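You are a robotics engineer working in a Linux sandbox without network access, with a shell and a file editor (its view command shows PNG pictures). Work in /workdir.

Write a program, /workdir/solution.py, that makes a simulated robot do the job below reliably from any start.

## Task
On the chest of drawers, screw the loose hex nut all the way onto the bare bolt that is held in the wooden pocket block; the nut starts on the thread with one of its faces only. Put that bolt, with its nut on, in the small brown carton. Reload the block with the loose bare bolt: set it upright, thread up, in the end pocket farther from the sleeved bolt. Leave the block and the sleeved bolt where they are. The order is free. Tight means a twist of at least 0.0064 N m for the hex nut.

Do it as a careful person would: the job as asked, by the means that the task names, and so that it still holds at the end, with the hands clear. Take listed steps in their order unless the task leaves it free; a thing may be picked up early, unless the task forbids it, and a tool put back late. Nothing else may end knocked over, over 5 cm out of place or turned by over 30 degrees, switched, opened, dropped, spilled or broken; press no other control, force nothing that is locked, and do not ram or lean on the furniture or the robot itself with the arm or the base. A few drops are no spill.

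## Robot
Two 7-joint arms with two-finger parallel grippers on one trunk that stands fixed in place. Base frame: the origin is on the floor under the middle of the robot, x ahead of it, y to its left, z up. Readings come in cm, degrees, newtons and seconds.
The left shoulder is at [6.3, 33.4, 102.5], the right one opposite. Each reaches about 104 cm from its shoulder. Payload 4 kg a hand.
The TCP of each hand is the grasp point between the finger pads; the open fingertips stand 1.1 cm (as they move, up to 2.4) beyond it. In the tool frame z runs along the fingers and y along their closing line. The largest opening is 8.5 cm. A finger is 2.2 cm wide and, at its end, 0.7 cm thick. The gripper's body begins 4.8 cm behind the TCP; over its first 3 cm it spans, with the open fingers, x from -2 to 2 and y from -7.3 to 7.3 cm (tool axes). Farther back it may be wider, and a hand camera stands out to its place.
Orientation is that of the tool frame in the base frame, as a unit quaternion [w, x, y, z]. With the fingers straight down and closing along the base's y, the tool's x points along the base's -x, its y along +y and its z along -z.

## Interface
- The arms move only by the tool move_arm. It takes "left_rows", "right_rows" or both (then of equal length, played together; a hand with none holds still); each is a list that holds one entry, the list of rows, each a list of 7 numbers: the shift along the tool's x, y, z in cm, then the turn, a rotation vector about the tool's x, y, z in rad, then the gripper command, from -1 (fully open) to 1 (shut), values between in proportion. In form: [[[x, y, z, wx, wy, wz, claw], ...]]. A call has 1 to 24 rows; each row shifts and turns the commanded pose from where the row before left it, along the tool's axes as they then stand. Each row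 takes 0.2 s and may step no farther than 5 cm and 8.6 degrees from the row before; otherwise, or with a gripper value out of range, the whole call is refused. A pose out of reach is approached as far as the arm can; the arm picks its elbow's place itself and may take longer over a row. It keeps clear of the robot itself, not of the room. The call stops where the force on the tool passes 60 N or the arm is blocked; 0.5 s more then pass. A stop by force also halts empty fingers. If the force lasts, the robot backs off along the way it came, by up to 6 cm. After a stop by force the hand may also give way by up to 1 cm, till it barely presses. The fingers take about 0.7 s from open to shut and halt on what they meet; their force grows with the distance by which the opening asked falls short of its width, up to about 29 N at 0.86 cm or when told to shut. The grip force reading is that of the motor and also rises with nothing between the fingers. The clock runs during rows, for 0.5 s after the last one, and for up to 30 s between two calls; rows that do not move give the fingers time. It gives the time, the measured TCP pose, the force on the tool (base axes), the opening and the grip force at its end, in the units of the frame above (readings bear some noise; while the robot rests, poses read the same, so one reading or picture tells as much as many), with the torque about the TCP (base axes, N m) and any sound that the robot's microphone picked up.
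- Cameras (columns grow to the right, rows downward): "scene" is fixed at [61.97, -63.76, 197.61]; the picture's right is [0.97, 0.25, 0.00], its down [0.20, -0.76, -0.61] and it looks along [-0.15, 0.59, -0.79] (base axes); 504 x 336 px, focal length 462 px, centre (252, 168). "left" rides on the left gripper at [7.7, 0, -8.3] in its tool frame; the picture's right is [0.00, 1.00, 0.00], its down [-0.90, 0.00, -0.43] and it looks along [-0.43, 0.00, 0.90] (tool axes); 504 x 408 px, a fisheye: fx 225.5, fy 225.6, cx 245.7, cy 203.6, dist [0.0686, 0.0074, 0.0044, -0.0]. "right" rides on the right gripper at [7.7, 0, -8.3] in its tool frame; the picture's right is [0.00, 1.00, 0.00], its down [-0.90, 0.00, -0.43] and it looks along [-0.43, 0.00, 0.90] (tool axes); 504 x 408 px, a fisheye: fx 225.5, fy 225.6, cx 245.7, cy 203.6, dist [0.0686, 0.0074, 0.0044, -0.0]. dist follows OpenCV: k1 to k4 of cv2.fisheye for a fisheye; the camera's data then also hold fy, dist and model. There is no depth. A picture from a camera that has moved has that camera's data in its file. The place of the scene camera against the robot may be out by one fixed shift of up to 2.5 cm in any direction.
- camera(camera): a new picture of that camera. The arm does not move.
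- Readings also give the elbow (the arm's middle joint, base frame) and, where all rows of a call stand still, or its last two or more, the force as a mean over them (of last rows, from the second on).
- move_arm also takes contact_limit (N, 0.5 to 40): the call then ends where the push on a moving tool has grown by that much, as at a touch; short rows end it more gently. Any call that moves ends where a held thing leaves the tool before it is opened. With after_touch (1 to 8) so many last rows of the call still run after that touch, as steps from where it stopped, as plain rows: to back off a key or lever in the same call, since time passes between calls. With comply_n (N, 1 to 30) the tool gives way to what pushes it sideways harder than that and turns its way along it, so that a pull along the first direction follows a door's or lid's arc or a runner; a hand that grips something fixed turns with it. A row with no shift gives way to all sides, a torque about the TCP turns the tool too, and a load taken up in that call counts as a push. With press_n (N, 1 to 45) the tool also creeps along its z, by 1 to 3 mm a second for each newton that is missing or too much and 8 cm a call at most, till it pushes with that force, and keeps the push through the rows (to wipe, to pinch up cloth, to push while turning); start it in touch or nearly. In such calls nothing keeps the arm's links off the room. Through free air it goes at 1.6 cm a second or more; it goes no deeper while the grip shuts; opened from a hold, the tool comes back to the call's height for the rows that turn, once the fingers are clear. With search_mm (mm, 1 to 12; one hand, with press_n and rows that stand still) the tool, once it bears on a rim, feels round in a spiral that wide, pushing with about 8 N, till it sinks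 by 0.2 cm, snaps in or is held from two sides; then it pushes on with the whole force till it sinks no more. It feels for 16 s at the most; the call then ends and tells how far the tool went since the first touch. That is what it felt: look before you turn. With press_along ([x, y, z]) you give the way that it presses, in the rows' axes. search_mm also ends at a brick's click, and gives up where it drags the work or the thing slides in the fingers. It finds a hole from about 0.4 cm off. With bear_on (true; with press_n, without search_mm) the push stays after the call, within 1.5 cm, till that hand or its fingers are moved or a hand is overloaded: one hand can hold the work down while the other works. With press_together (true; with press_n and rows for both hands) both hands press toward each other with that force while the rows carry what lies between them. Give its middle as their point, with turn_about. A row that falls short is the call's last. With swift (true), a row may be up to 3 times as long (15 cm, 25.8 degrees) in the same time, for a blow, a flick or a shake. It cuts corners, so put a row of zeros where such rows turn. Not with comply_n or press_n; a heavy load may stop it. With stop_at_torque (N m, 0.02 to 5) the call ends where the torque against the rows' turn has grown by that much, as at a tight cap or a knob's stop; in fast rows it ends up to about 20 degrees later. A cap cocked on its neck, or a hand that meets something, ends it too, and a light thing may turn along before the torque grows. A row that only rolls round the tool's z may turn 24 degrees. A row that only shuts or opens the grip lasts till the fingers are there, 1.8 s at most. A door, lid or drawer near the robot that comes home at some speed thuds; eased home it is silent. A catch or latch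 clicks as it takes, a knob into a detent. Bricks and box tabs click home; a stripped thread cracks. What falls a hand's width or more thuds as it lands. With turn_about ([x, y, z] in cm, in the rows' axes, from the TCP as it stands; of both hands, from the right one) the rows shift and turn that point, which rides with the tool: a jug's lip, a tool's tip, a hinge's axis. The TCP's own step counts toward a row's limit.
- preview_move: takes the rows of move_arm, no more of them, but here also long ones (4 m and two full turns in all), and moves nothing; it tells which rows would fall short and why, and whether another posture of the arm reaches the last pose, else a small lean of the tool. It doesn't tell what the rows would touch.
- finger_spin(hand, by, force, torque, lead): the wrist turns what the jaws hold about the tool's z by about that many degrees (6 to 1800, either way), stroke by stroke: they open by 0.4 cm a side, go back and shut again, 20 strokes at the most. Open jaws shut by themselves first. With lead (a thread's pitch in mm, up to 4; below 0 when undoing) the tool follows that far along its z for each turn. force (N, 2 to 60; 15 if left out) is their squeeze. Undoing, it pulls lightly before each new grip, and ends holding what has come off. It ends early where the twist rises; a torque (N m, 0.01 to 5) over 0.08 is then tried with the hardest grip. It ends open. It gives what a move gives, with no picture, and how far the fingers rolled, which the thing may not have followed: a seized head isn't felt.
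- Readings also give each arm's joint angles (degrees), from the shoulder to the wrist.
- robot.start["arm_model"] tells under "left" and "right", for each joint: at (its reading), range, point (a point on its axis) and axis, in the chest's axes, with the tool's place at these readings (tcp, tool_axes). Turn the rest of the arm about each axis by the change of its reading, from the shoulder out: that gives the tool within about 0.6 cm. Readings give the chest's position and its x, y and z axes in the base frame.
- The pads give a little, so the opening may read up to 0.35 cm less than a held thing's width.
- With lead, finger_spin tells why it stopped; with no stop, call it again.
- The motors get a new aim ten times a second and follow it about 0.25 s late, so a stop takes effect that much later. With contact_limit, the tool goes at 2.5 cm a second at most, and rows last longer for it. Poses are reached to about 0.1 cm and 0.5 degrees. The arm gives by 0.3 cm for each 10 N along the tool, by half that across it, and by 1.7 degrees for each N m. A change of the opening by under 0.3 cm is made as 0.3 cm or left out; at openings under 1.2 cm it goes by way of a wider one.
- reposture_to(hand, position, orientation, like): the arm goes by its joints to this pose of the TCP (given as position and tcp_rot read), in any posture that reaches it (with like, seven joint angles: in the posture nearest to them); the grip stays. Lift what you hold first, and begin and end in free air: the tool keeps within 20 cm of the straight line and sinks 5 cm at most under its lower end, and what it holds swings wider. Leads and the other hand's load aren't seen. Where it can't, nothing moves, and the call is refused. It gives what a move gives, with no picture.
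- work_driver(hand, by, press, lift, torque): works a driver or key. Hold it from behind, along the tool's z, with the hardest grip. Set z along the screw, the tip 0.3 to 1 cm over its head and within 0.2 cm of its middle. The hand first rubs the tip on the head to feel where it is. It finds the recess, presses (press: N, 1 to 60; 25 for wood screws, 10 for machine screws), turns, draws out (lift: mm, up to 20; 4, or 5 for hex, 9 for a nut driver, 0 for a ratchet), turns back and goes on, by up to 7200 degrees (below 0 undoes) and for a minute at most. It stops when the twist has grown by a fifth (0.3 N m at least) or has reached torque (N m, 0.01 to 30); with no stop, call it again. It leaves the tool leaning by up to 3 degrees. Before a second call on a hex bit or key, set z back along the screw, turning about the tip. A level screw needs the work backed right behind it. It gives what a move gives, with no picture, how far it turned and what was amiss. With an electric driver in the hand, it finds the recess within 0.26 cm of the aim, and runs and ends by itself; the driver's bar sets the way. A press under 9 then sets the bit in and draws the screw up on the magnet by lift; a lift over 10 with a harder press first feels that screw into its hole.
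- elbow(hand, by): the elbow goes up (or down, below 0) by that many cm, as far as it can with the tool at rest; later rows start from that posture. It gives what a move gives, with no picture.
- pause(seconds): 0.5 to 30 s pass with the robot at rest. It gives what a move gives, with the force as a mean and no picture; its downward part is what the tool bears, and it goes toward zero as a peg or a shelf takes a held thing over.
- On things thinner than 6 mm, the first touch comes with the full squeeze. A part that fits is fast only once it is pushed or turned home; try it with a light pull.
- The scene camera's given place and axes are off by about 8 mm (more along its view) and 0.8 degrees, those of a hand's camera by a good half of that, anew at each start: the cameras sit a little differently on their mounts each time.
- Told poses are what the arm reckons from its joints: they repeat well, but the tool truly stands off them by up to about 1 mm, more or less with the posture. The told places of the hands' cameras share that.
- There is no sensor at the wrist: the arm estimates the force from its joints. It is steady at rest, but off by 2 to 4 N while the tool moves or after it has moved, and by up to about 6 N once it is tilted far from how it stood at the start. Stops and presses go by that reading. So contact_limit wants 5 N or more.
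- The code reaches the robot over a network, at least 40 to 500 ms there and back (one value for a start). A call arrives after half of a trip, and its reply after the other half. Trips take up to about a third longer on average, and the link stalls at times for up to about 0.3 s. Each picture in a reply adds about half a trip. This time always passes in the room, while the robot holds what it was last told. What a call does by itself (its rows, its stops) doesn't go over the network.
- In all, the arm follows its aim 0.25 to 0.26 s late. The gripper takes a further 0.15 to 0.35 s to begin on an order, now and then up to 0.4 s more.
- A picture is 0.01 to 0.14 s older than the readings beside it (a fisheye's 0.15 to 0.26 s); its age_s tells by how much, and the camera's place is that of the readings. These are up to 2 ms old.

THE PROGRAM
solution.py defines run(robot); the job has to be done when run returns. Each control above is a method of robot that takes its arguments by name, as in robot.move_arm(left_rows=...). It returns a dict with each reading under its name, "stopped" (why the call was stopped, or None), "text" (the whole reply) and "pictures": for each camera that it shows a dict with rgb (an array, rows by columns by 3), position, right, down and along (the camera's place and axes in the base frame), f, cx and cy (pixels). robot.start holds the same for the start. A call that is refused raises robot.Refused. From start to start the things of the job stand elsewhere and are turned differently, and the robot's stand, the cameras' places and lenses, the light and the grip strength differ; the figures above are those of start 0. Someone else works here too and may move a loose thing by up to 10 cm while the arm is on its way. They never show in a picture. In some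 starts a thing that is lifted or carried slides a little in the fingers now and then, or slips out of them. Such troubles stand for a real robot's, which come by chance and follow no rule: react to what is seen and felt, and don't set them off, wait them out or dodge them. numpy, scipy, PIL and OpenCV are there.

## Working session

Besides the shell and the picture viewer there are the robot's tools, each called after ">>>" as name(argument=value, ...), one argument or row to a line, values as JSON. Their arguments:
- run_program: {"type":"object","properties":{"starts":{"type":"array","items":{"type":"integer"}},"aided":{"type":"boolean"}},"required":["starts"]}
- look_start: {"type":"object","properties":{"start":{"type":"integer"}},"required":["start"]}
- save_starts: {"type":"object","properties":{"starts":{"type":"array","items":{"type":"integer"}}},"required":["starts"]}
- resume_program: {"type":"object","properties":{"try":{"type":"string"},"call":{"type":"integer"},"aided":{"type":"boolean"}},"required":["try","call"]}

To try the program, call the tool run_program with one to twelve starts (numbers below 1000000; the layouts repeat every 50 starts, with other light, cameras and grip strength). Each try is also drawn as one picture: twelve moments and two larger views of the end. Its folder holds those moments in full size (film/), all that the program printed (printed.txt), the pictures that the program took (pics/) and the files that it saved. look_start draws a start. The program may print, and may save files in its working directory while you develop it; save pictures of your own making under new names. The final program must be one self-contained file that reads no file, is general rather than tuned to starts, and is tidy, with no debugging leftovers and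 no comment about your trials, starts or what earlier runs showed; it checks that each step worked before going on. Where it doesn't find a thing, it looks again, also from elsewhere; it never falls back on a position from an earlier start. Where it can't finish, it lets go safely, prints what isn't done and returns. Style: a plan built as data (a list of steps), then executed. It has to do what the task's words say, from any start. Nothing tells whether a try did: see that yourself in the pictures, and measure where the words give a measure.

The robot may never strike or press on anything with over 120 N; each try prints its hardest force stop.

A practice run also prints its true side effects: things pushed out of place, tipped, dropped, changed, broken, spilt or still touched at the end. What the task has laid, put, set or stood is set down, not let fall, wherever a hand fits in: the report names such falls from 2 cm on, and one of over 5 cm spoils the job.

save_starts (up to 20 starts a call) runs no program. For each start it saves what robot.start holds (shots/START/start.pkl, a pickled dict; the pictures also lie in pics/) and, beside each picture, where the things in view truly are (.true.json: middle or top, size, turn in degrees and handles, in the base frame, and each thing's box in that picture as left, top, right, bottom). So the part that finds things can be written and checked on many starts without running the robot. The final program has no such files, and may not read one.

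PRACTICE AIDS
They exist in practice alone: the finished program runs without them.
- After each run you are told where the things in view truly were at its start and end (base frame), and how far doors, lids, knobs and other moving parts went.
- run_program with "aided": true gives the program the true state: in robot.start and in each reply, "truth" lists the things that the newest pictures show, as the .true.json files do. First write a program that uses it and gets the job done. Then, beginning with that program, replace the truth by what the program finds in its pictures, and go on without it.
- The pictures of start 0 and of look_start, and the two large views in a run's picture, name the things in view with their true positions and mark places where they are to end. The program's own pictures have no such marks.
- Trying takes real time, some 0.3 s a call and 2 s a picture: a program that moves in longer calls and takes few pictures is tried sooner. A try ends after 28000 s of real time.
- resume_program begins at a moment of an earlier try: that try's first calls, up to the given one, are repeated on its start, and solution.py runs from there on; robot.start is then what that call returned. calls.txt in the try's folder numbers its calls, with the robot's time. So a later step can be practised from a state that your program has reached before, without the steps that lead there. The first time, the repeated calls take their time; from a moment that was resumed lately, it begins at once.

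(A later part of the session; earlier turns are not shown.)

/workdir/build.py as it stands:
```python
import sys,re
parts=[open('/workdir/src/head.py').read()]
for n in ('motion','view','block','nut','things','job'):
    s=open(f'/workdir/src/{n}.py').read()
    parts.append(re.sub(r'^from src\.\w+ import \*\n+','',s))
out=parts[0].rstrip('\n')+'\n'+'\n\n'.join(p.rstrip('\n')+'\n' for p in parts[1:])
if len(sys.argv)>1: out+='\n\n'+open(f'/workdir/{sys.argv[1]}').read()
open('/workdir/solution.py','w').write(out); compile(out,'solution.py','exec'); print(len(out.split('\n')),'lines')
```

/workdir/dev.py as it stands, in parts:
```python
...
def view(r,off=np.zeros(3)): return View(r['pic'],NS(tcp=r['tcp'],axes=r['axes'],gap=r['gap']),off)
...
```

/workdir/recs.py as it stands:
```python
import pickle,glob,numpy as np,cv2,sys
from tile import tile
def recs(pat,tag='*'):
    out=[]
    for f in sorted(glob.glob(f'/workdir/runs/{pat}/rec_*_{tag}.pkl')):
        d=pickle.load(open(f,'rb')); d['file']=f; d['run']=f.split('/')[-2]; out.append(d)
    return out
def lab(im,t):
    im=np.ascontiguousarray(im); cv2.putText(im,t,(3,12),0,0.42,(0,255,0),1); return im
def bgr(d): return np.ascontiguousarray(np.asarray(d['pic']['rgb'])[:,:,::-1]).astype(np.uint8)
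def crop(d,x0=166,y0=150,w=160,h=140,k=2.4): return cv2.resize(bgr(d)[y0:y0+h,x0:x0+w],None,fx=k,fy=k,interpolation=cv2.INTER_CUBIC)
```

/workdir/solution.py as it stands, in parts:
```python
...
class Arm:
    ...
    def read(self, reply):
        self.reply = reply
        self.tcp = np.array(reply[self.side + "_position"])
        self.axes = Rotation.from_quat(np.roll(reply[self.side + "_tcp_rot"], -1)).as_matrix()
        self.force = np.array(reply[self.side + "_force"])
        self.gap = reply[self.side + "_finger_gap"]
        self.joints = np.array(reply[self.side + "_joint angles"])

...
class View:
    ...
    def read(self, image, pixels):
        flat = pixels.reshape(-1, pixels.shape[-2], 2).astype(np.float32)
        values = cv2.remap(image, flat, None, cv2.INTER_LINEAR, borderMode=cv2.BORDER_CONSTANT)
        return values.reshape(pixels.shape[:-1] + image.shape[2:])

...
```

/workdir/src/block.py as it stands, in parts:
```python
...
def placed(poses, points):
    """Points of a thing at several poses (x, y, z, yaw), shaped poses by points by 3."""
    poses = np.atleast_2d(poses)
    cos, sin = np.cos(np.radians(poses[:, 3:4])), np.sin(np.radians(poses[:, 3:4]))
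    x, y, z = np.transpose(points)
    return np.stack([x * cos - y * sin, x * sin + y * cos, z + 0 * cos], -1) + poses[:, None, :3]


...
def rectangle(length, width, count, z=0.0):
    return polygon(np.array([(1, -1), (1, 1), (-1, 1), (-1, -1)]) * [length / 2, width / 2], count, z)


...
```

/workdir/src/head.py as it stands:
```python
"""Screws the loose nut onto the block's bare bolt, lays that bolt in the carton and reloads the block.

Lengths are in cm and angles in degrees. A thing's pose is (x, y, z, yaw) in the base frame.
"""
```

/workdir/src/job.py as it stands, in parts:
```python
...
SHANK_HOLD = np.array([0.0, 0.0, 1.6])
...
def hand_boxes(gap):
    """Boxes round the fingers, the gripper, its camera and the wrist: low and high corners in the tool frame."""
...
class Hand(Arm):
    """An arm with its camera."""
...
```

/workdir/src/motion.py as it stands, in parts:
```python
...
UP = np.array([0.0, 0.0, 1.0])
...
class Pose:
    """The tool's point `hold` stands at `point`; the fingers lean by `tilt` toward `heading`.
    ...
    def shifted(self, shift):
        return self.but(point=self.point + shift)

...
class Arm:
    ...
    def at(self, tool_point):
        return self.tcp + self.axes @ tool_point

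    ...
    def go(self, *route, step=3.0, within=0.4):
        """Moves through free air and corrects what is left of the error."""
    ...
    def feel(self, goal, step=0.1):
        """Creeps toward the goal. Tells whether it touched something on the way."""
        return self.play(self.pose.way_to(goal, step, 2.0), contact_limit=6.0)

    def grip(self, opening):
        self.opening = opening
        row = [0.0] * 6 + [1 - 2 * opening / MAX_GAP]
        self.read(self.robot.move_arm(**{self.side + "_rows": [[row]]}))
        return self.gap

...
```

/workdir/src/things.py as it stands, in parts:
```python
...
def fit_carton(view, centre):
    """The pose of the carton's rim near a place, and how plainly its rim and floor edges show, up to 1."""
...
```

>>> run_program(
  starts=[200,201,202,203,205,206,207,208,209,210,211,212],
)

```text
start 200: the program ran to its end; ended at 482 s after 201 calls; force stops 0; side effects: none; picture: runs/022_start200/film.png
truly, at the start (base frame, cm): cone bolt middle [61.2, -7.4, 99.4], turned 135.0 degrees; small carton middle [57.0, 19.1, 97.5], turned -84.0 degrees; cone bolt middle [55.4, -16.5, 95.5], turned -45.0 degrees; first pocket of the block top [61.2, -7.4, 96.2], turned 135.0 degrees; flat washer middle [50.6, 3.2, 102.1], turned -165.0 degrees; expansion sleeve middle [50.6, 3.2, 99.5], turned -165.0 degrees; pocket block middle [52.3, 1.4, 96.2], turned 135.0 degrees; hex nut middle [62.9, 5.0, 95.3], turned 45.0 degrees
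truly, at the end (base frame, cm): cone bolt middle [57.0, 18.8, 96.0], turned -100.0 degrees; small carton middle [57.0, 19.1, 97.5], turned -84.0 degrees; cone bolt middle [61.0, -7.5, 99.4], turned 91.0 degrees; first pocket of the block top [61.1, -7.5, 96.2], turned 135.0 degrees; hex nut middle [54.0, 18.5, 96.1], turned -83.0 degrees; flat washer middle [50.5, 3.2, 102.0], turned -165.0 degrees; expansion sleeve middle [50.5, 3.1, 99.5], turned -165.0 degrees; sleeved and washered bolt middle [50.5, 3.1, 99.4], turned -165.0 degrees; pocket block middle [52.3, 1.4, 96.2], turned 135.0 degrees
truly, parts that move: desk fan vanes turns from 0 (shut) to 180 (open) degrees: 0 at the start, 0 to 0 on the way, 0 at the end; desk fan speed dial turns from 0 (shut) to 120 (open) degrees: 0 at the start, 0 to 0 on the way, 0 at the end; top chest drawer slides from 0 (shut) to 343 (open) mm: 0 at the start, 0 to 0 on the way, 0 at the end; second chest drawer slides from 0 (shut) to 343 (open) mm: 0 at the start, 0 to 0 on the way, 0 at the end
The job is done.

start 201: the program ran to its end; ended at 441 s after 200 calls; force stops 0; side effects: none; picture: runs/022_start201/film.png
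truly, at the start (base frame, cm): cone bolt middle [61.2, -14.5, 99.4], turned 135.0 degrees; small carton middle [51.0, 17.2, 97.5], turned -67.0 degrees; cone bolt middle [55.4, -23.6, 95.5], turned -45.0 degrees; first pocket of the block top [61.2, -14.5, 96.2], turned 135.0 degrees; expansion sleeve middle [50.6, -3.9, 99.5], turned -165.0 degrees; pocket block middle [52.3, -5.6, 96.2], turned 135.0 degrees; hex nut middle [62.9, -2.1, 95.3], turned 45.0 degrees; desk fan plug middle [80.5, 9.8, 109.0], turned -45.0 degrees
truly, at the end (base frame, cm): cone bolt middle [51.3, 16.4, 96.0], turned 116.0 degrees; small carton middle [51.0, 17.2, 97.5], turned -67.0 degrees; cone bolt middle [61.2, -14.5, 99.4], turned 90.0 degrees; first pocket of the block top [61.1, -14.6, 96.2], turned 135.0 degrees; hex nut middle [48.6, 15.1, 96.1], turned -67.0 degrees; flat washer middle [50.6, -3.9, 102.0], turned -165.0 degrees; expansion sleeve middle [50.6, -3.9, 99.5], turned -165.0 degrees; sleeved and washered bolt middle [50.6, -3.9, 99.4], turned -165.0 degrees; pocket block middle [52.3, -5.7, 96.2], turned 135.0 degrees
truly, parts that move: desk fan vanes turns from 0 (shut) to 180 (open) degrees: 0 at the start, 0 to 0 on the way, 0 at the end; top chest drawer slides from 0 (shut) to 343 (open) mm: 0 at the start, 0 to 0 on the way, 0 at the end; desk fan speed dial turns from 0 (shut) to 120 (open) degrees: 0 at the start, 0 to 0 on the way, 0 at the end; second chest drawer slides from 0 (shut) to 343 (open) mm: 0 at the start, 0 to 0 on the way, 0 at the end
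The job is done.

start 202: the program ran to its end; ended at 531 s after 205 calls; force stops 0; side effects: none; picture: runs/022_start202/film.png
truly, at the start (base frame, cm): cone bolt middle [61.2, -14.5, 99.4], turned 135.0 degrees; small carton middle [55.4, 18.7, 97.5], turned -151.0 degrees; cone bolt middle [55.4, -23.6, 95.5], turned -45.0 degrees; first pocket of the block top [61.2, -14.5, 96.2], turned 135.0 degrees; flat washer middle [50.6, -3.9, 102.1], turned -165.0 degrees; expansion sleeve middle [50.6, -3.9, 99.5], turned -165.0 degrees; pocket block middle [52.3, -5.6, 96.2], turned 135.0 degrees; hex nut middle [62.9, -2.1, 95.3], turned 45.0 degrees; desk fan plug middle [80.5, 9.8, 109.0], turned -45.0 degrees
truly, at the end (base frame, cm): cone bolt middle [55.6, 18.5, 96.0], turned -66.0 degrees; small carton middle [55.4, 18.7, 97.5], turned -151.0 degrees; cone bolt middle [61.6, -14.4, 99.4], turned 90.0 degrees; first pocket of the block top [61.7, -14.5, 96.2], turned 136.0 degrees; hex nut middle [53.0, 17.1, 96.1], turned -61.0 degrees; flat washer middle [50.9, -4.0, 102.0], turned -164.0 degrees; expansion sleeve middle [50.9, -4.0, 99.5], turned -164.0 degrees; sleeved and washered bolt middle [50.9, -4.0, 99.4], turned -164.0 degrees; pocket block middle [52.7, -5.8, 96.2], turned 136.0 degrees
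truly, parts that move: desk fan vanes turns from 0 (shut) to 180 (open) degrees: 0 at the start, 0 to 0 on the way, 0 at the end; top chest drawer slides from 0 (shut) to 343 (open) mm: 0 at the start, 0 to 0 on the way, 0 at the end; desk fan speed dial turns from 0 (shut) to 120 (open) degrees: 0 at the start, 0 to 0 on the way, 0 at the end; second chest drawer slides from 0 (shut) to 343 (open) mm: 0 at the start, 0 to 0 on the way, 0 at the end
The job is done.

start 203: the program ran to its end; ended at 444 s after 208 calls; force stops 0; side effects: none; picture: runs/022_start203/film.png
truly, at the start (base frame, cm): cone bolt middle [71.8, -11.0, 99.4], turned 135.0 degrees; small carton middle [63.6, 24.7, 97.5], turned -15.0 degrees; cone bolt middle [66.0, -20.1, 95.5], turned -45.0 degrees; first pocket of the block top [71.8, -11.0, 96.2], turned 135.0 degrees; flat washer middle [61.2, -0.4, 102.1], turned -165.0 degrees; expansion sleeve middle [61.2, -0.4, 99.5], turned -165.0 degrees; pocket block middle [62.9, -2.1, 96.2], turned 135.0 degrees
truly, at the end (base frame, cm): cone bolt middle [63.8, 24.8, 96.0], turned -110.0 degrees; small carton middle [63.6, 24.7, 97.5], turned -15.0 degrees; cone bolt middle [71.9, -11.0, 99.4], turned 90.0 degrees; first pocket of the block top [71.9, -11.1, 96.2], turned 135.0 degrees; hex nut middle [60.9, 25.5, 96.1], turned -105.0 degrees; flat washer middle [61.3, -0.5, 102.0], turned -165.0 degrees; expansion sleeve middle [61.3, -0.5, 99.5], turned -165.0 degrees; sleeved and washered bolt middle [61.3, -0.5, 99.4], turned -165.0 degrees
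truly, parts that move: top chest drawer slides from 0 (shut) to 343 (open) mm: 0 at the start, 0 to 0 on the way, 0 at the end; desk fan speed dial turns from 0 (shut) to 120 (open) degrees: 0 at the start, 0 to 0 on the way, 0 at the end; desk fan vanes turns from 0 (shut) to 180 (open) degrees: 0 at the start, 0 to 0 on the way, 0 at the end; second chest drawer slides from 0 (shut) to 343 (open) mm: 0 at the start, 0 to 0 on the way, 0 at the end
The job is done.

start 205: the program ran to its end; ended at 509 s after 218 calls; force stops 0; side effects: none; picture: runs/022_start205/film.png
truly, at the start (base frame, cm): cone bolt middle [61.2, -14.5, 99.4], turned 135.0 degrees; small carton middle [52.3, 17.6, 97.5], turned 139.0 degrees; cone bolt middle [55.4, -23.6, 95.5], turned -45.0 degrees; first pocket of the block top [61.2, -14.5, 96.2], turned 135.0 degrees; flat washer middle [50.6, -3.9, 102.1], turned -165.0 degrees; expansion sleeve middle [50.6, -3.9, 99.5], turned -165.0 degrees; pocket block middle [52.3, -5.7, 96.2], turned 135.0 degrees; hex nut middle [62.9, -2.1, 95.3], turned 45.0 degrees
truly, at the end (base frame, cm): cone bolt middle [52.6, 17.5, 96.0], turned -43.0 degrees; small carton middle [52.3, 17.6, 97.5], turned 139.0 degrees; cone bolt middle [61.3, -14.6, 99.4], turned 89.0 degrees; first pocket of the block top [61.3, -14.6, 96.2], turned 135.0 degrees; hex nut middle [50.7, 15.1, 96.1], turned -37.0 degrees; flat washer middle [50.7, -4.0, 102.0], turned -165.0 degrees; expansion sleeve middle [50.7, -4.0, 99.5], turned -165.0 degrees; sleeved and washered bolt middle [50.7, -4.0, 99.4], turned -165.0 degrees; pocket block middle [52.4, -5.8, 96.2], turned 135.0 degrees
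truly, parts that move: desk fan vanes turns from 0 (shut) to 180 (open) degrees: 0 at the start, 0 to 0 on the way, 0 at the end; top chest drawer slides from 0 (shut) to 343 (open) mm: 0 at the start, 0 to 0 on the way, 0 at the end; desk fan speed dial turns from 0 (shut) to 120 (open) degrees: 0 at the start, 0 to 0 on the way, 0 at the end; second chest drawer slides from 0 (shut) to 343 (open) mm: 0 at the start, 0 to 0 on the way, 0 at the end
The job is done.

start 206: the program ran to its end; ended at 470 s after 197 calls; force stops 0; side effects: none; picture: runs/022_start206/film.png
truly, at the start (base frame, cm): cone bolt middle [61.2, -14.5, 99.4], turned 135.0 degrees; small carton middle [56.8, 25.4, 97.5], turned 41.0 degrees; cone bolt middle [55.4, -23.6, 95.5], turned -45.0 degrees; first pocket of the block top [61.2, -14.5, 96.2], turned 135.0 degrees; expansion sleeve middle [50.6, -3.9, 99.5], turned -165.0 degrees; pocket block middle [52.3, -5.6, 96.2], turned 135.0 degrees; hex nut middle [62.9, -2.1, 95.3], turned 45.0 degrees
truly, at the end (base frame, cm): cone bolt middle [57.1, 25.3, 96.0], turned -53.0 degrees; small carton middle [56.8, 25.4, 97.5], turned 41.0 degrees; cone bolt middle [61.1, -14.6, 99.4], turned 90.0 degrees; first pocket of the block top [61.1, -14.5, 96.2], turned 135.0 degrees; hex nut middle [54.9, 23.2, 96.1], turned -47.0 degrees; flat washer middle [50.5, -3.9, 102.0], turned -165.0 degrees; expansion sleeve middle [50.5, -3.9, 99.5], turned -165.0 degrees; sleeved and washered bolt middle [50.5, -3.9, 99.4], turned -165.0 degrees; pocket block middle [52.3, -5.7, 96.2], turned 135.0 degrees
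truly, parts that move: desk fan vanes turns from 0 (shut) to 180 (open) degrees: 0 at the start, 0 to 0 on the way, 0 at the end; top chest drawer slides from 0 (shut) to 343 (open) mm: 0 at the start, 0 to 0 on the way, 0 at the end; desk fan speed dial turns from 0 (shut) to 120 (open) degrees: 0 at the start, 0 to 0 on the way, 0 at the end; second chest drawer slides from 0 (shut) to 343 (open) mm: 0 at the start, 0 to 0 on the way, 0 at the end
The job is done.

start 207: the program ran to its end; ended at 457 s after 205 calls; force stops 0; side effects: none; picture: runs/022_start207/film.png
truly, at the start (base frame, cm): cone bolt middle [68.2, -7.4, 99.4], turned 135.0 degrees; small carton middle [70.1, 23.3, 97.5], turned 98.0 degrees; cone bolt middle [62.5, -16.5, 95.5], turned -45.0 degrees; first pocket of the block top [68.2, -7.4, 96.2], turned 135.0 degrees; flat washer middle [57.6, 3.2, 102.1], turned -165.0 degrees; expansion sleeve middle [57.6, 3.2, 99.5], turned -165.0 degrees; pocket block middle [59.4, 1.4, 96.2], turned 135.0 degrees
truly, at the end (base frame, cm): cone bolt middle [70.1, 23.6, 96.0], turned -91.0 degrees; small carton middle [70.1, 23.7, 97.5], turned 98.0 degrees; cone bolt middle [68.5, -7.4, 99.4], turned 90.0 degrees; first pocket of the block top [68.4, -7.4, 96.2], turned 135.0 degrees; flat washer middle [57.8, 3.2, 102.0], turned -165.0 degrees; expansion sleeve middle [57.8, 3.2, 99.5], turned -165.0 degrees; sleeved and washered bolt middle [57.8, 3.2, 99.4], turned -165.0 degrees; hex nut middle [67.0, 23.1, 96.1], turned -82.0 degrees; pocket block middle [59.6, 1.4, 96.2], turned 135.0 degrees
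truly, parts that move: top chest drawer slides from 0 (shut) to 343 (open) mm: 0 at the start, 0 to 0 on the way, 0 at the end; desk fan speed dial turns from 0 (shut) to 120 (open) degrees: 0 at the start, 0 to 0 on the way, 0 at the end; desk fan vanes turns from 0 (shut) to 180 (open) degrees: 0 at the start, 0 to 0 on the way, 0 at the end; second chest drawer slides from 0 (shut) to 343 (open) mm: 0 at the start, 0 to 0 on the way, 0 at the end
The job is done.

start 208: the program ran to its end; ended at 496 s after 202 calls; force stops 0; side effects: none; picture: runs/022_start208/film.png
truly, at the start (base frame, cm): cone bolt middle [64.7, -10.9, 99.4], turned 135.0 degrees; small carton middle [59.8, 24.1, 97.5], turned -104.0 degrees; cone bolt middle [59.0, -20.1, 95.5], turned -45.0 degrees; first pocket of the block top [64.7, -10.9, 96.2], turned 135.0 degrees; flat washer middle [54.1, -0.3, 102.1], turned -165.0 degrees; expansion sleeve middle [54.1, -0.3, 99.5], turned -165.0 degrees; pocket block middle [55.9, -2.1, 96.2], turned 135.0 degrees; hex nut middle [66.5, 1.4, 95.3], turned 45.0 degrees
truly, at the end (base frame, cm): cone bolt middle [59.8, 24.0, 96.0], turned -109.0 degrees; small carton middle [59.8, 24.1, 97.5], turned -104.0 degrees; cone bolt middle [65.0, -10.9, 99.4], turned 91.0 degrees; first pocket of the block top [64.9, -10.8, 96.2], turned 135.0 degrees; hex nut middle [56.8, 24.6, 96.1], turned -101.0 degrees; flat washer middle [54.2, -0.3, 102.0], turned -165.0 degrees; expansion sleeve middle [54.2, -0.3, 99.5], turned -165.0 degrees; sleeved and washered bolt middle [54.2, -0.3, 99.4], turned -165.0 degrees; pocket block middle [56.0, -2.0, 96.2], turned 135.0 degrees
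truly, parts that move: top chest drawer slides from 0 (shut) to 343 (open) mm: 0 at the start, 0 to 0 on the way, 0 at the end; desk fan speed dial turns from 0 (shut) to 120 (open) degrees: 0 at the start, 0 to 0 on the way, 0 at the end; desk fan vanes turns from 0 (shut) to 180 (open) degrees: 0 at the start, 0 to 0 on the way, 0 at the end; second chest drawer slides from 0 (shut) to 343 (open) mm: 0 at the start, 0 to 0 on the way, 0 at the end
The job is done.

start 209: the program ran to its end; ended at 513 s after 215 calls; force stops 0; side effects: none; picture: runs/022_start209/film.png
truly, at the start (base frame, cm): cone bolt middle [71.8, -10.9, 99.4], turned 135.0 degrees; small carton middle [67.7, 19.0, 97.5], turned 167.0 degrees; cone bolt middle [66.0, -20.1, 95.5], turned -45.0 degrees; first pocket of the block top [71.8, -10.9, 96.2], turned 135.0 degrees; flat washer middle [61.2, -0.3, 102.1], turned -165.0 degrees; expansion sleeve middle [61.2, -0.3, 99.5], turned -165.0 degrees; pocket block middle [62.9, -2.1, 96.2], turned 135.0 degrees
truly, at the end (base frame, cm): cone bolt middle [67.8, 18.9, 96.0], turned -107.0 degrees; small carton middle [67.7, 19.0, 97.5], turned 167.0 degrees; cone bolt middle [72.0, -11.0, 99.4], turned 91.0 degrees; first pocket of the block top [71.9, -11.0, 96.2], turned 135.0 degrees; hex nut middle [64.9, 19.5, 96.1], turned -102.0 degrees; flat washer middle [61.3, -0.4, 102.0], turned -165.0 degrees; expansion sleeve middle [61.3, -0.4, 99.5], turned -165.0 degrees; sleeved and washered bolt middle [61.3, -0.4, 99.4], turned -165.0 degrees
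truly, parts that move: top chest drawer slides from 0 (shut) to 343 (open) mm: 0 at the start, 0 to 0 on the way, 0 at the end; desk fan speed dial turns from 0 (shut) to 120 (open) degrees: 0 at the start, 0 to 0 on the way, 0 at the end; desk fan vanes turns from 0 (shut) to 180 (open) degrees: 0 at the start, 0 to 0 on the way, 0 at the end; second chest drawer slides from 0 (shut) to 343 (open) mm: 0 at the start, 0 to 0 on the way, 0 at the end
The job is done.

start 210: the program ran to its end; ended at 454 s after 197 calls; force stops 0; side effects: none; picture: runs/022_start210/film.png
truly, at the start (base frame, cm): cone bolt middle [57.6, -10.9, 99.4], turned 135.0 degrees; small carton middle [53.7, 19.0, 97.5], turned 13.0 degrees; cone bolt middle [51.9, -20.1, 95.5], turned -45.0 degrees; first pocket of the block top [57.6, -10.9, 96.2], turned 135.0 degrees; flat washer middle [47.0, -0.3, 102.1], turned -165.0 degrees; expansion sleeve middle [47.0, -0.3, 99.5], turned -165.0 degrees; pocket block middle [48.8, -2.1, 96.2], turned 135.0 degrees; hex nut middle [59.4, 1.4, 95.3], turned 45.0 degrees; desk fan plug middle [76.9, 13.3, 109.0], turned -45.0 degrees
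truly, at the end (base frame, cm): cone bolt middle [53.9, 19.1, 96.0], turned 176.0 degrees; small carton middle [53.7, 19.0, 97.5], turned 13.0 degrees; cone bolt middle [57.9, -11.0, 99.4], turned 90.0 degrees; first pocket of the block top [57.9, -11.0, 96.2], turned 135.0 degrees; hex nut middle [51.0, 18.3, 96.1], turned -74.0 degrees; flat washer middle [47.2, -0.5, 102.0], turned -165.0 degrees; expansion sleeve middle [47.2, -0.5, 99.5], turned -165.0 degrees; sleeved and washered bolt middle [47.2, -0.5, 99.4], turned -165.0 degrees; pocket block middle [49.0, -2.2, 96.2], turned 135.0 degrees; desk fan plug middle [76.9, 13.3, 109.0], turned -45.0 degrees
truly, parts that move: desk fan vanes turns from 0 (shut) to 180 (open) degrees: 0 at the start, 0 to 0 on the way, 0 at the end; desk fan speed dial turns from 0 (shut) to 120 (open) degrees: 0 at the start, 0 to 0 on the way, 0 at the end; top chest drawer slides from 0 (shut) to 343 (open) mm: 0 at the start, 0 to 0 on the way, 0 at the end; second chest drawer slides from 0 (shut) to 343 (open) mm: 0 at the start, 0 to 0 on the way, 0 at the end
The job is done.

start 211: the program ran to its end; ended at 457 s after 200 calls; force stops 0; side effects: none; picture: runs/022_start211/film.png
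truly, at the start (base frame, cm): cone bolt middle [68.2, -14.5, 99.4], turned 135.0 degrees; small carton middle [55.1, 18.9, 97.5], turned 21.0 degrees; cone bolt middle [62.5, -23.6, 95.5], turned -45.0 degrees; first pocket of the block top [68.2, -14.5, 96.2], turned 135.0 degrees; flat washer middle [57.6, -3.9, 102.1], turned -165.0 degrees; expansion sleeve middle [57.6, -3.9, 99.5], turned -165.0 degrees; pocket block middle [59.4, -5.6, 96.2], turned 135.0 degrees; hex nut middle [70.0, -2.1, 95.3], turned 45.0 degrees
truly, at the end (base frame, cm): cone bolt middle [55.0, 19.8, 96.0], turned -70.0 degrees; small carton middle [55.1, 18.9, 97.5], turned 21.0 degrees; cone bolt middle [68.4, -14.4, 99.4], turned 90.0 degrees; first pocket of the block top [68.4, -14.4, 96.2], turned 135.0 degrees; hex nut middle [52.2, 18.8, 96.1], turned -67.0 degrees; flat washer middle [57.7, -3.8, 102.0], turned -165.0 degrees; expansion sleeve middle [57.7, -3.8, 99.5], turned -165.0 degrees; sleeved and washered bolt middle [57.7, -3.8, 99.4], turned -165.0 degrees; pocket block middle [59.5, -5.6, 96.2], turned 135.0 degrees
truly, parts that move: top chest drawer slides from 0 (shut) to 343 (open) mm: 0 at the start, 0 to 0 on the way, 0 at the end; desk fan speed dial turns from 0 (shut) to 120 (open) degrees: 0 at the start, 0 to 0 on the way, 0 at the end; desk fan vanes turns from 0 (shut) to 180 (open) degrees: 0 at the start, 0 to 0 on the way, 0 at the end; second chest drawer slides from 0 (shut) to 343 (open) mm: 0 at the start, 0 to 0 on the way, 0 at the end
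The job is done.

start 212: the program ran to its end; ended at 525 s after 213 calls; force stops 0; side effects: none; picture: runs/022_start212/film.png
truly, at the start (base frame, cm): cone bolt middle [71.8, -10.9, 99.4], turned 135.0 degrees; small carton middle [63.8, 17.1, 97.5], turned -63.0 degrees; cone bolt middle [66.0, -20.1, 95.5], turned -45.0 degrees; first pocket of the block top [71.8, -10.9, 96.2], turned 135.0 degrees; flat washer middle [61.2, -0.3, 102.1], turned -165.0 degrees; expansion sleeve middle [61.2, -0.3, 99.5], turned -165.0 degrees; pocket block middle [62.9, -2.1, 96.2], turned 135.0 degrees
truly, at the end (base frame, cm): cone bolt middle [63.7, 17.1, 96.0], turned -70.0 degrees; small carton middle [63.8, 17.1, 97.5], turned -63.0 degrees; cone bolt middle [71.7, -10.7, 99.4], turned 97.0 degrees; first pocket of the block top [71.7, -10.8, 96.2], turned 135.0 degrees; hex nut middle [61.1, 15.7, 96.1], turned -63.0 degrees; flat washer middle [61.1, -0.2, 102.0], turned -165.0 degrees; expansion sleeve middle [61.1, -0.2, 99.5], turned -165.0 degrees; sleeved and washered bolt middle [61.1, -0.2, 99.4], turned -165.0 degrees
truly, parts that move: top chest drawer slides from 0 (shut) to 343 (open) mm: 0 at the start, 0 to 0 on the way, 0 at the end; desk fan speed dial turns from 0 (shut) to 120 (open) degrees: 0 at the start, 0 to 0 on the way, 0 at the end; desk fan vanes turns from 0 (shut) to 180 (open) degrees: 0 at the start, 0 to 0 on the way, 0 at the end; second chest drawer slides from 0 (shut) to 343 (open) mm: 0 at the start, 0 to 0 on the way, 0 at the end
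The job is done.
```

```bash
cd /workdir; mkdir -p keep; cp -r src keep/src_v1; python build.py; cp solution.py keep/solution_v1.py; cat > summ2.py <<'E'
import sys,glob,re,numpy as np
for f in sorted(glob.glob(f'/workdir/runs/{sys.argv[1]}/log.txt')):
    L=open(f).read().split('\n'); step=''; o=[]; 
    for l in L:
        t=l.strip(); w=t.split(' ')
        if t.startswith('=='): step=t[3:]
        elif w[0]=='fit_disc': o.append(t.split()[-1].rstrip(')'))
        elif w[0]=='fit_pocket': o.append('p'+t.split()[-1].rstrip(')'))
        elif w[0]=='nut_descent': o.append('d'+w[1])
        elif w[0]=='metal_in_carton': o.append('m'+w[1])
        elif w[0]=='foot_in_hand': o.append('foot'+re.sub(r'\s+',' ',t[12:]))
        elif w[0] in('poke','lean_in','nut_has_caught'): o.append(w[0][0].upper()+w[1][0].lower())
        elif w[0] in('!','Could','Not','Traceback'): o.append('\n     '+t[:170]+'\n    ')
    print(f.split('/')[-2][4:],'looks',sum('look ' in l for l in L),' '.join(o))
E
python summ2.py '022*'; grep -h "find_lying\|find_nuts" runs/022_start20[0-3]/log.txt | cut -c1-120
```

```text
1178 lines
start200 looks 20 0.96 0.93 0.84 0.32 Nt d0.39 d0.43 m5.00 p0.81 p0.54 foot [1.69 0.05 4.88] Pt 0.92
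start201 looks 20 0.97 0.92 0.85 0.35 Nt d0.41 d0.42 m1.99 p0.70 p0.51 foot [1.52 0.02 4.69] Pt 0.94
start202 looks 20 0.97 0.95 0.87 0.40 Nt d0.46 d0.45 m2.30 p0.76 p0.59 foot [ 1.65 -0.08 4.82] Pf Pt Lt 0.93
start203 looks 20 0.96 0.92 0.83 0.29 Nt d0.42 d0.40 m2.84 p0.80 p0.49 foot [ 1.57 -0.04 4.86] Pf Pt Lt 0.89
start205 looks 20 0.91 0.92 0.77 0.31 Nt d0.42 d0.40 m2.76 p0.68 p0.47 foot [ 1.49 -0.05 4.68] Pf Pt Lt 0.90
start206 looks 20 0.96 0.93 0.83 0.27 Nt d0.43 d0.42 m2.19 p0.67 p0.52 foot [1.74 0.05 4.99] Pt 0.92
start207 looks 20 0.93 0.90 0.83 0.27 Nt d0.44 d0.43 m2.63 p0.64 p0.49 foot [ 1.7 -0.16 4.9 ] Pf Pt Lt 0.94
start208 looks 20 0.98 0.96 0.81 0.25 Nt d0.47 d0.45 m3.44 p0.78 p0.61 foot [ 1.55 -0.04 4.78] Pf Pt Lt 0.90
start209 looks 20 0.95 0.92 0.78 0.33 Nt d0.45 d0.46 m2.23 p0.71 p0.51 foot [ 1.5 -0.08 4.77] Pf Pt Lt 0.88
start210 looks 20 0.97 0.90 0.87 0.21 Nt d0.56 d0.54 m2.64 p0.74 p0.56 foot [1.57 0.07 4.84] Pf Pt Lt 0.92
start211 looks 21 0.96 0.92 0.85 0.37 Nt d0.44 d0.45 m1.79 p0.71 p0.50 foot [ 1.46 -0.02 4.67] Pt 0.95
start212 looks 21 0.92 0.96 0.80 0.35 Nt d0.44 d0.45 m2.49 p0.73 p0.48 foot [1.66 0.09 4.86] Pf Lf Pt Lt 0.92
    find_nuts ([ 62.79   5.01  95.69 -20.57])
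    find_nuts ([ 62.88   4.92  95.69 -11.96])
    find_lying_bolts ([ 55.6  -16.43  95.49  47.5 ] [ 55.6  -16.45  95.49  47.19])
    find_lying_bolts ([ 55.54 -16.51  95.49  45.94] [ 55.54 -16.52  95.49  46.25])
    find_lying_bolts ([ 55.36 -16.67  95.49  45.31])
    find_nuts ([62.68 -2.05 95.63 24.15])
    find_nuts ([62.75 -2.06 95.63 -2.59] [ 60.76 -15.35  95.63  -0.24])
    find_lying_bolts ([ 55.58 -23.52  95.47  45.94] [ 55.58 -23.51  95.47  45.94])
    find_lying_bolts ([ 55.35 -23.52  95.47  44.69] [ 55.32 -23.53  95.47  44.69])
    find_lying_bolts ([ 55.48 -23.51  95.47  45.  ] [ 55.48 -23.5   95.47  45.  ])
    find_nuts ([62.98 -2.21 95.71 28.28] [ 62.55 -15.06  95.71  -5.37])
    find_nuts ([ 63.02  -2.13  95.71 -14.31])
    find_lying_bolts ([ 55.63 -23.6   95.51  44.69])
    find_lying_bolts ([ 55.54 -23.69  95.51  45.94])
    find_lying_bolts ([ 55.39 -23.63  95.51  43.44] [ 54.79 -25.3   95.51  65.62])
    find_nuts ([73.52  1.42 95.91 26.46] [ 72.71 -11.03  95.91  -5.41])
    find_nuts ([ 73.58   1.43  95.91 -15.09])
    find_lying_bolts ([ 66.27 -20.08  95.7   46.25] [ 66.26 -20.06  95.7   46.25])
    find_lying_bolts ([ 66.1  -20.21  95.7   46.56])
    find_lying_bolts ([ 65.95 -20.14  95.7   45.  ])
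```

View /workdir/runs/022_start207/film.png

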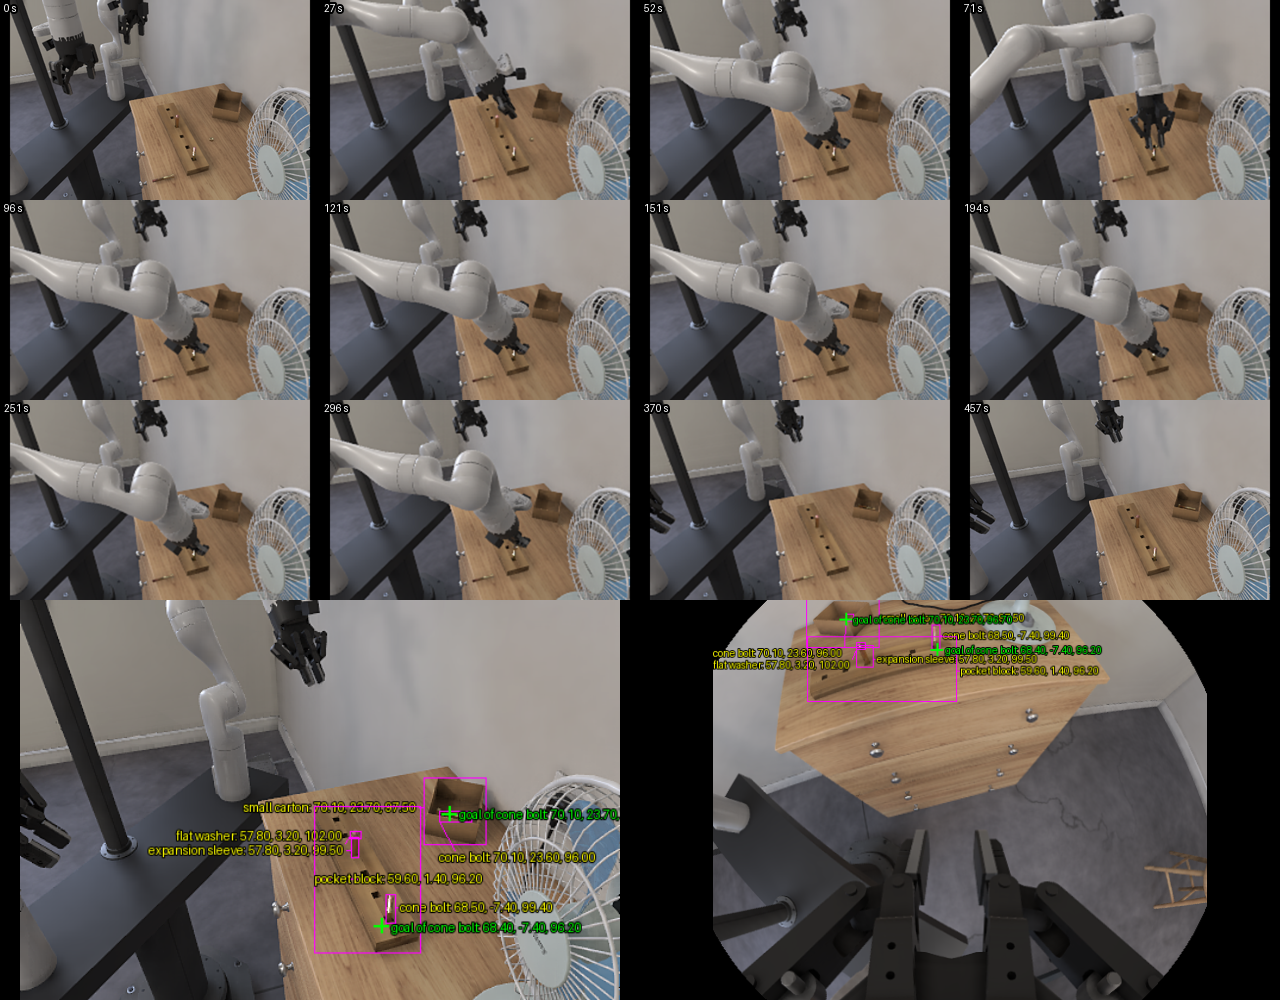

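```bash
cd /workdir; for s in 207 211 212; do grep -A14 "== find the carton" runs/022_start$s/log.txt | grep -v "look\|==" | cut -c1-150; grep -A9 "== lay it" runs/022_start$s/log.txt | grep -v "look\|==" | cut -c1-150; echo; done; cat > t11.py <<'E'
from dev import *
from src.job import *
# clearance of the hand to the rim for both carton axes
for yaw in (0,90):
    c=np.array([0,0,5.,yaw]); pts=np.vstack([placed(c,rectangle(13,9.5,60,-z)[0])[0] for z in np.arange(0,5,.5)])
    for h in (1.9,2.2,2.5):
      for back in (.4,0,-.4,-.8):
        P=Pose(np.array([-back,0,h]),0,25,180,SHANK_HOLD); local=((pts-P.tcp)@P.axes)[:,None]; b=hand_boxes(1.8)
        print(yaw,h,back,np.linalg.norm(local-local.clip(b[:,0],b[:,1]),axis=-1).min(0).round(2))
E
python t11.py
```

```text
    camera_offset [-0.6  -0.11  0.25]
    find_cartons ([ 70.49  23.42  99.93 -81.5 ] [55.28  5.84 99.93 43.  ] [ 70.59  22.49  99.93 -82.  ])
    choose (P[ 64.89  -6.68 102.01] h-13 t57 r0 P[68.16 -7.46 99.83] h-13 t57 r0)
    choose (P[ 70.09  23.36 107.83] h8 t25 r180 P[ 70.09  23.36 102.33] h8 t25 r180 P[70.09 23.36 96.83] h8 t25 r180)
    find_cartons ([ 70.35  23.42  99.93 -82.  ])
    feel False at=[70.   23.4  96.78] goal=[70.09 23.36 96.83] F=[-0.4  0.3  3. ] gap=0.77
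    metal_in_carton 2.63
    choose (P[ 70.09  23.36 107.83] h8 t25 r180 P[ 70.09  23.36 102.33] h8 t25 r180 P[70.09 23.36 96.83] h8 t25 r180)
    find_cartons ([ 70.35  23.42  99.93 -82.  ])
    feel False at=[70.   23.4  96.78] goal=[70.09 23.36 96.83] F=[-0.4  0.3  3. ] gap=0.77
    metal_in_carton 2.63
    find_lying_bolts ([ 62.32 -16.29  95.43  43.75] [ 62.29 -16.3   95.43  43.12])

    camera_offset [-0.07  0.28 -0.28]
    find_cartons ([ 55.35  19.17 100.1   22.  ])
    choose (P[ 65.09 -13.42 102.18] h-18 t57 r0 P[ 68.29 -14.44 100.  ] h-18 t57 r0)
    choose (P[ 54.98  19.02 108.  ] h22 t25 r180 P[ 54.98  19.02 102.5 ] h22 t25 r180 P[54.98 19.02 97.  ] h22 t25 r180)
    find_cartons ([ 55.21  18.76 100.1   21.5 ])
    feel False at=[54.97 18.99 96.93] goal=[54.98 19.02 97.  ] F=[ 1.8 -0.8  0.5] gap=0.76
    metal_in_carton 1.79
    choose (P[ 54.98  19.02 108.  ] h22 t25 r180 P[ 54.98  19.02 102.5 ] h22 t25 r180 P[54.98 19.02 97.  ] h22 t25 r180)
    find_cartons ([ 55.21  18.76 100.1   21.5 ])
    feel False at=[54.97 18.99 96.93] goal=[54.98 19.02 97.  ] F=[ 1.8 -0.8  0.5] gap=0.76
    metal_in_carton 1.79
    find_lying_bolts ([ 62.89 -23.33  95.6   45.  ])

    camera_offset [-0.44  0.14 -0.15]
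    find_cartons ([ 63.72  17.18 100.07 -63.5 ] [ 63.74  17.18 100.07 -63.5 ])
    choose (P[ 68.39  -9.98 102.15] h-14 t57 r0 P[ 71.64 -10.8   99.97] h-14 t57 r0)
    choose (P[ 63.36  17.   107.97] h27 t25 r180 P[ 63.36  17.   102.47] h27 t25 r180 P[63.36 17.   96.97] h27 t25 r180)
    find_cartons ([ 63.63  17.13 100.07 -63.5 ])
    feel False at=[63.3  16.95 96.79] goal=[63.36 17.   96.97] F=[-1.7  1.1 -0.1] gap=0.75
    metal_in_carton 2.49
    choose (P[ 63.36  17.   107.97] h27 t25 r180 P[ 63.36  17.   102.47] h27 t25 r180 P[63.36 17.   96.97] h27 t25 r180)
    find_cartons ([ 63.63  17.13 100.07 -63.5 ])
    feel False at=[63.3  16.95 96.79] goal=[63.36 17.   96.97] F=[-1.7  1.1 -0.1] gap=0.75
    metal_in_carton 2.49
    find_lying_bolts ([ 65.86 -19.92  95.57  45.94] [ 65.82 -19.95  95.57  46.25])

0 1.9 0.4 [2.6  0.85 0.22 2.04 4.24 4.21 9.21]
0 1.9 0 [2.6  0.85 0.23 2.04 4.13 4.04 9.04]
0 1.9 -0.4 [2.6  0.85 0.23 2.04 4.05 3.87 8.87]
0 1.9 -0.8 [2.6  0.85 0.24 2.04 4.02 3.71 8.71]
0 2.2 0.4 [2.6  0.85 0.52 2.34 4.52 4.48 9.48]
0 2.2 0 [2.6  0.85 0.52 2.34 4.42 4.32 9.32]
0 2.2 -0.4 [2.6  0.85 0.53 2.34 4.35 4.15 9.15]
0 2.2 -0.8 [2.6  0.85 0.53 2.34 4.32 3.98 8.98]
0 2.5 0.4 [2.6  0.85 0.82 2.64 4.81 4.76 9.76]
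0 2.5 0 [2.6  0.85 0.82 2.64 4.71 4.59 9.59]
0 2.5 -0.4 [2.6  0.85 0.83 2.64 4.65 4.42 9.42]
0 2.5 -0.8 [2.6  0.85 0.83 2.64 4.62 4.25 9.25]
90 1.9 0.4 [2.1  1.23 0.63 2.05 4.95 5.08 9.95]
90 1.9 0 [2.5  1.61 0.99 2.04 4.78 4.84 9.78]
90 1.9 -0.4 [2.9  1.99 1.12 2.04 4.61 4.63 9.61]
90 1.9 -0.8 [2.63 2.38 1.13 2.04 4.44 4.45 9.44]
90 2.2 0.4 [ 2.1   1.36  0.79  2.35  5.22  5.32 10.22]
90 2.2 0 [ 2.5   1.72  1.12  2.34  5.05  5.09 10.05]
90 2.2 -0.4 [2.9  2.09 1.22 2.34 4.89 4.89 9.89]
90 2.2 -0.8 [2.63 2.46 1.22 2.34 4.72 4.72 9.72]
90 2.5 0.4 [ 2.11  1.49  1.02  2.65  5.5   5.56 10.5 ]
90 2.5 0 [ 2.51  1.85  1.29  2.64  5.33  5.35 10.33]
90 2.5 -0.4 [ 2.9   2.21  1.37  2.64  5.16  5.16 10.16]
90 2.5 -0.8 [2.64 2.57 1.38 2.64 4.99 4.99 9.99]
```

```bash
cd /workdir; grep -n "== lay it" -A8 runs/022_start207/log.txt | cut -c1-120 | head -12; sed -n 150,168p runs/022_start207/calls.txt | cut -c1-150
```

```text
42:== lay it in the carton t=333.6 real=407 calls=141
43-    choose (P[ 70.09  23.36 107.83] h8 t25 r180 P[ 70.09  23.36 102.33] h8 t25 r180 P[70.09 23.36 96.83] h8 t25 r180)
44-  look 12 lay_bolt tcp=[ 69.39  23.24 109.44] gap=0.77
45-    find_cartons ([ 70.35  23.42  99.93 -82.  ])
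46-    feel False at=[70.   23.4  96.78] goal=[70.09 23.36 96.83] F=[-0.4  0.3  3. ] gap=0.77
47-  look 13 lay_bolt-look_from tcp=[ 62.64  24.65 109.02] gap=1.82
48-    metal_in_carton 2.63
49-== measure the empty end pocket t=365.1 real=447 calls=150
50-  look 14 measure_pocket tcp=[ 40.06 -20.   118.03] gap=2.59
150 332.0 s move_arm
151 333.6 s move_arm
152 338.8 s move_arm
153 343.9 s move_arm
154 344.0 s camera
155 346.0 s move_arm
156 351.0 s move_arm
157 352.1 s move_arm
158 353.8 s move_arm
159 358.8 s move_arm
160 363.9 s move_arm
161 365.1 s move_arm
162 365.3 s camera
163 368.7 s move_arm
164 369.6 s reposture_to
165 371.7 s reposture_to
166 371.9 s camera
167 376.5 s move_arm
168 376.7 s camera
```

```bash
cd /workdir; cat > tail_r.py <<'E'
np.set_printoptions(precision=2,suppress=True,linewidth=220)
import pickle
def run(robot):
    h=Hand(robot,'left'); h.opening=0
    low=Pose(np.array([70.09,23.36,96.83]),8,25,180,SHANK_HOLD); h.pose=low.shifted(11*UP)
    def see(tag):
        r=robot.camera(camera='left'); T={t['name']:t for t in r['truth']}
        print(tag,h.at(SHANK_HOLD),h.force,h.gap,[(n,T[n]['centre'],T[n]['yaw']) for n in ('small carton','hex nut') if n in T])
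        cv2.imwrite(f'd_{tag}.png',r['pictures']['left']['rgb'][:,:,::-1])
    see('high'); h.go(low.shifted(5.5*UP)); see('above')
    for z in (2,1,.5,0): h.feel(low.shifted(z*UP),step=.25); see(f'z{z}')
    h.grip(1.8); see('open'); h.go(low.shifted(11*UP)); see('up')
E
python build.py tail_r.py
```

```text
1192 lines
```

>>> resume_program(
  try="022_start207",
  call=154,
  aided=true,
)

```text
start 207: the program ran to its end; ended at 358 s after 15 calls; force stops 0; side effects: none; picture: runs/023_start207/film.png
truly, at the start (base frame, cm): cone bolt middle [68.2, -7.4, 99.4], turned 135.0 degrees; small carton middle [70.1, 23.3, 97.5], turned 98.0 degrees; cone bolt middle [62.5, -16.5, 95.5], turned -45.0 degrees; first pocket of the block top [68.2, -7.4, 96.2], turned 135.0 degrees; flat washer middle [57.6, 3.2, 102.1], turned -165.0 degrees; expansion sleeve middle [57.6, 3.2, 99.5], turned -165.0 degrees; pocket block middle [59.4, 1.4, 96.2], turned 135.0 degrees
truly, at the end (base frame, cm): cone bolt middle [70.2, 23.2, 96.0], turned -90.0 degrees; small carton middle [70.1, 23.3, 97.5], turned 98.0 degrees; cone bolt middle [62.5, -16.5, 95.5], turned -45.0 degrees; first pocket of the block top [68.3, -7.5, 96.2], turned 135.0 degrees; hex nut middle [67.2, 22.7, 96.1], turned -81.0 degrees; desk fan plug middle [87.5, 16.9, 109.0], turned -45.0 degrees; flat washer middle [57.7, 3.1, 102.0], turned -165.0 degrees; expansion sleeve middle [57.7, 3.1, 99.5], turned -165.0 degrees; pocket block middle [59.4, 1.4, 96.2], turned 135.0 degrees; desk fan cord middle [90.2, 4.1, 96.7]; top chest drawer middle [71.3, -6.5, 81.0], slid to 0.0 (shut 0.0, open 34.3)
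truly, parts that move: top chest drawer slides from 0 (shut) to 343 (open) mm: 0 at the start, 0 to 0 on the way, 0 at the end; desk fan vanes turns from 0 (shut) to 180 (open) degrees: 0 at the start, 0 to 0 on the way, 0 at the end; second chest drawer slides from 0 (shut) to 343 (open) mm: 0 at the start, 0 to 0 on the way, 0 at the end
high [ 70.07  23.36 107.98] [-0.9 -1.9  0.6] 0.77 [('small carton', [70.1, 23.3, 97.5], 98.0), ('hex nut', [67.2, 22.8, 108.0], -81.0)]
above [ 70.06  23.39 102.33] [-0.9 -0.9 -0.3] 0.77 [('small carton', [70.1, 23.3, 97.5], 98.0), ('hex nut', [67.2, 22.9, 102.3], -82.0)]
z2 [70.04 23.32 98.71] [-0.6  0.5  2. ] 0.77 [('small carton', [70.1, 23.3, 97.5], 98.0), ('hex nut', [67.2, 22.8, 98.7], -82.0)]
z1 [70.14 23.33 97.89] [-0.6 -0.2  2. ] 0.77 [('small carton', [70.1, 23.3, 97.5], 98.0), ('hex nut', [67.2, 22.9, 97.9], -82.0)]
z0.5 [70.04 23.41 97.22] [-1.  -1.8  1.2] 0.77 [('small carton', [70.1, 23.3, 97.5], 98.0), ('hex nut', [67.2, 22.9, 97.3], -82.0)]
z0 [70.08 23.31 96.92] [-1.9 -1.   1.9] 0.77 [('small carton', [70.1, 23.3, 97.5], 98.0), ('hex nut', [67.2, 22.8, 96.9], -82.0)]
open [70.08 23.3  96.9 ] [-2.  -1.   2.1] 1.82 [('small carton', [70.1, 23.3, 97.5], 98.0), ('hex nut', [67.2, 22.7, 96.1], -81.0)]
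up [ 70.04  23.32 107.83] [-2.3 -1.6 -0.1] 1.82 [('small carton', [70.1, 23.3, 97.5], 98.0), ('hex nut', [67.2, 22.7, 96.1], -81.0)]
```

```bash
cd /workdir; python build.py; cat >> dev.py <<'E'
def rviews(pat,*tags):
    for r in recs(pat):
        if not tags or r['tag'] in tags: yield r,view(r,r['offset'])
E
cat > t11.py <<'E'
from dev import *
from src.job import *
np.set_printoptions(precision=2,suppress=True,linewidth=200)
for r,v in rviews('022_start207'):
    if r['block'] is not None:
        c,s=fit_carton(v,np.array([70.1,23.4,100.]))
        if s>.66: print(r['file'].split('/')[-1],r['side'],c,round(s,2))
E
python t11.py
```

```text
1178 lines
rec_001_measure_block-calibrate.pkl right [ 69.75  23.4  100.   -82.  ] 0.77
rec_002_measure_block-calibrate.pkl right [ 69.75  23.4  100.   -82.  ] 0.77
rec_003_measure_block-look_from.pkl right [ 70.28  23.49 100.   -83.  ] 0.77
rec_004_pick_nut-seek.pkl right [ 69.96  23.45 100.   -81.5 ] 0.78
rec_005_pick_nut-seek.pkl right [ 70.29  23.49 100.   -82.  ] 0.79
rec_006_pick_nut.pkl right [ 70.19  23.4  100.   -82.5 ] 0.7
rec_009_find_carton-calibrate.pkl left [ 71.37  23.57 100.   -82.5 ] 0.77
rec_010_find_carton-calibrate.pkl left [ 71.76  23.71 100.   -82.  ] 0.7
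rec_011_find_carton-seek.pkl left [ 70.35  23.45 100.   -81.  ] 0.87
rec_012_lay_bolt.pkl left [ 70.27  23.44 100.   -82.  ] 0.8
rec_013_lay_bolt-look_from.pkl left [ 70.36  23.79 100.   -82.5 ] 0.9
rec_014_measure_pocket.pkl right [ 69.97  23.81 100.   -83.5 ] 0.78
rec_016_pick_loose_bolt-seek.pkl right [ 70.14  23.46 100.   -82.  ] 0.7
rec_017_pick_loose_bolt.pkl right [ 69.97  23.86 100.   -82.5 ] 0.76
rec_018_stand_bolt-foot_in_hand.pkl right [ 70.14  21.27 100.   -19.5 ] 0.71
rec_019_stand_bolt-look_from.pkl right [ 70.22  23.8  100.   -82.5 ] 0.8
```

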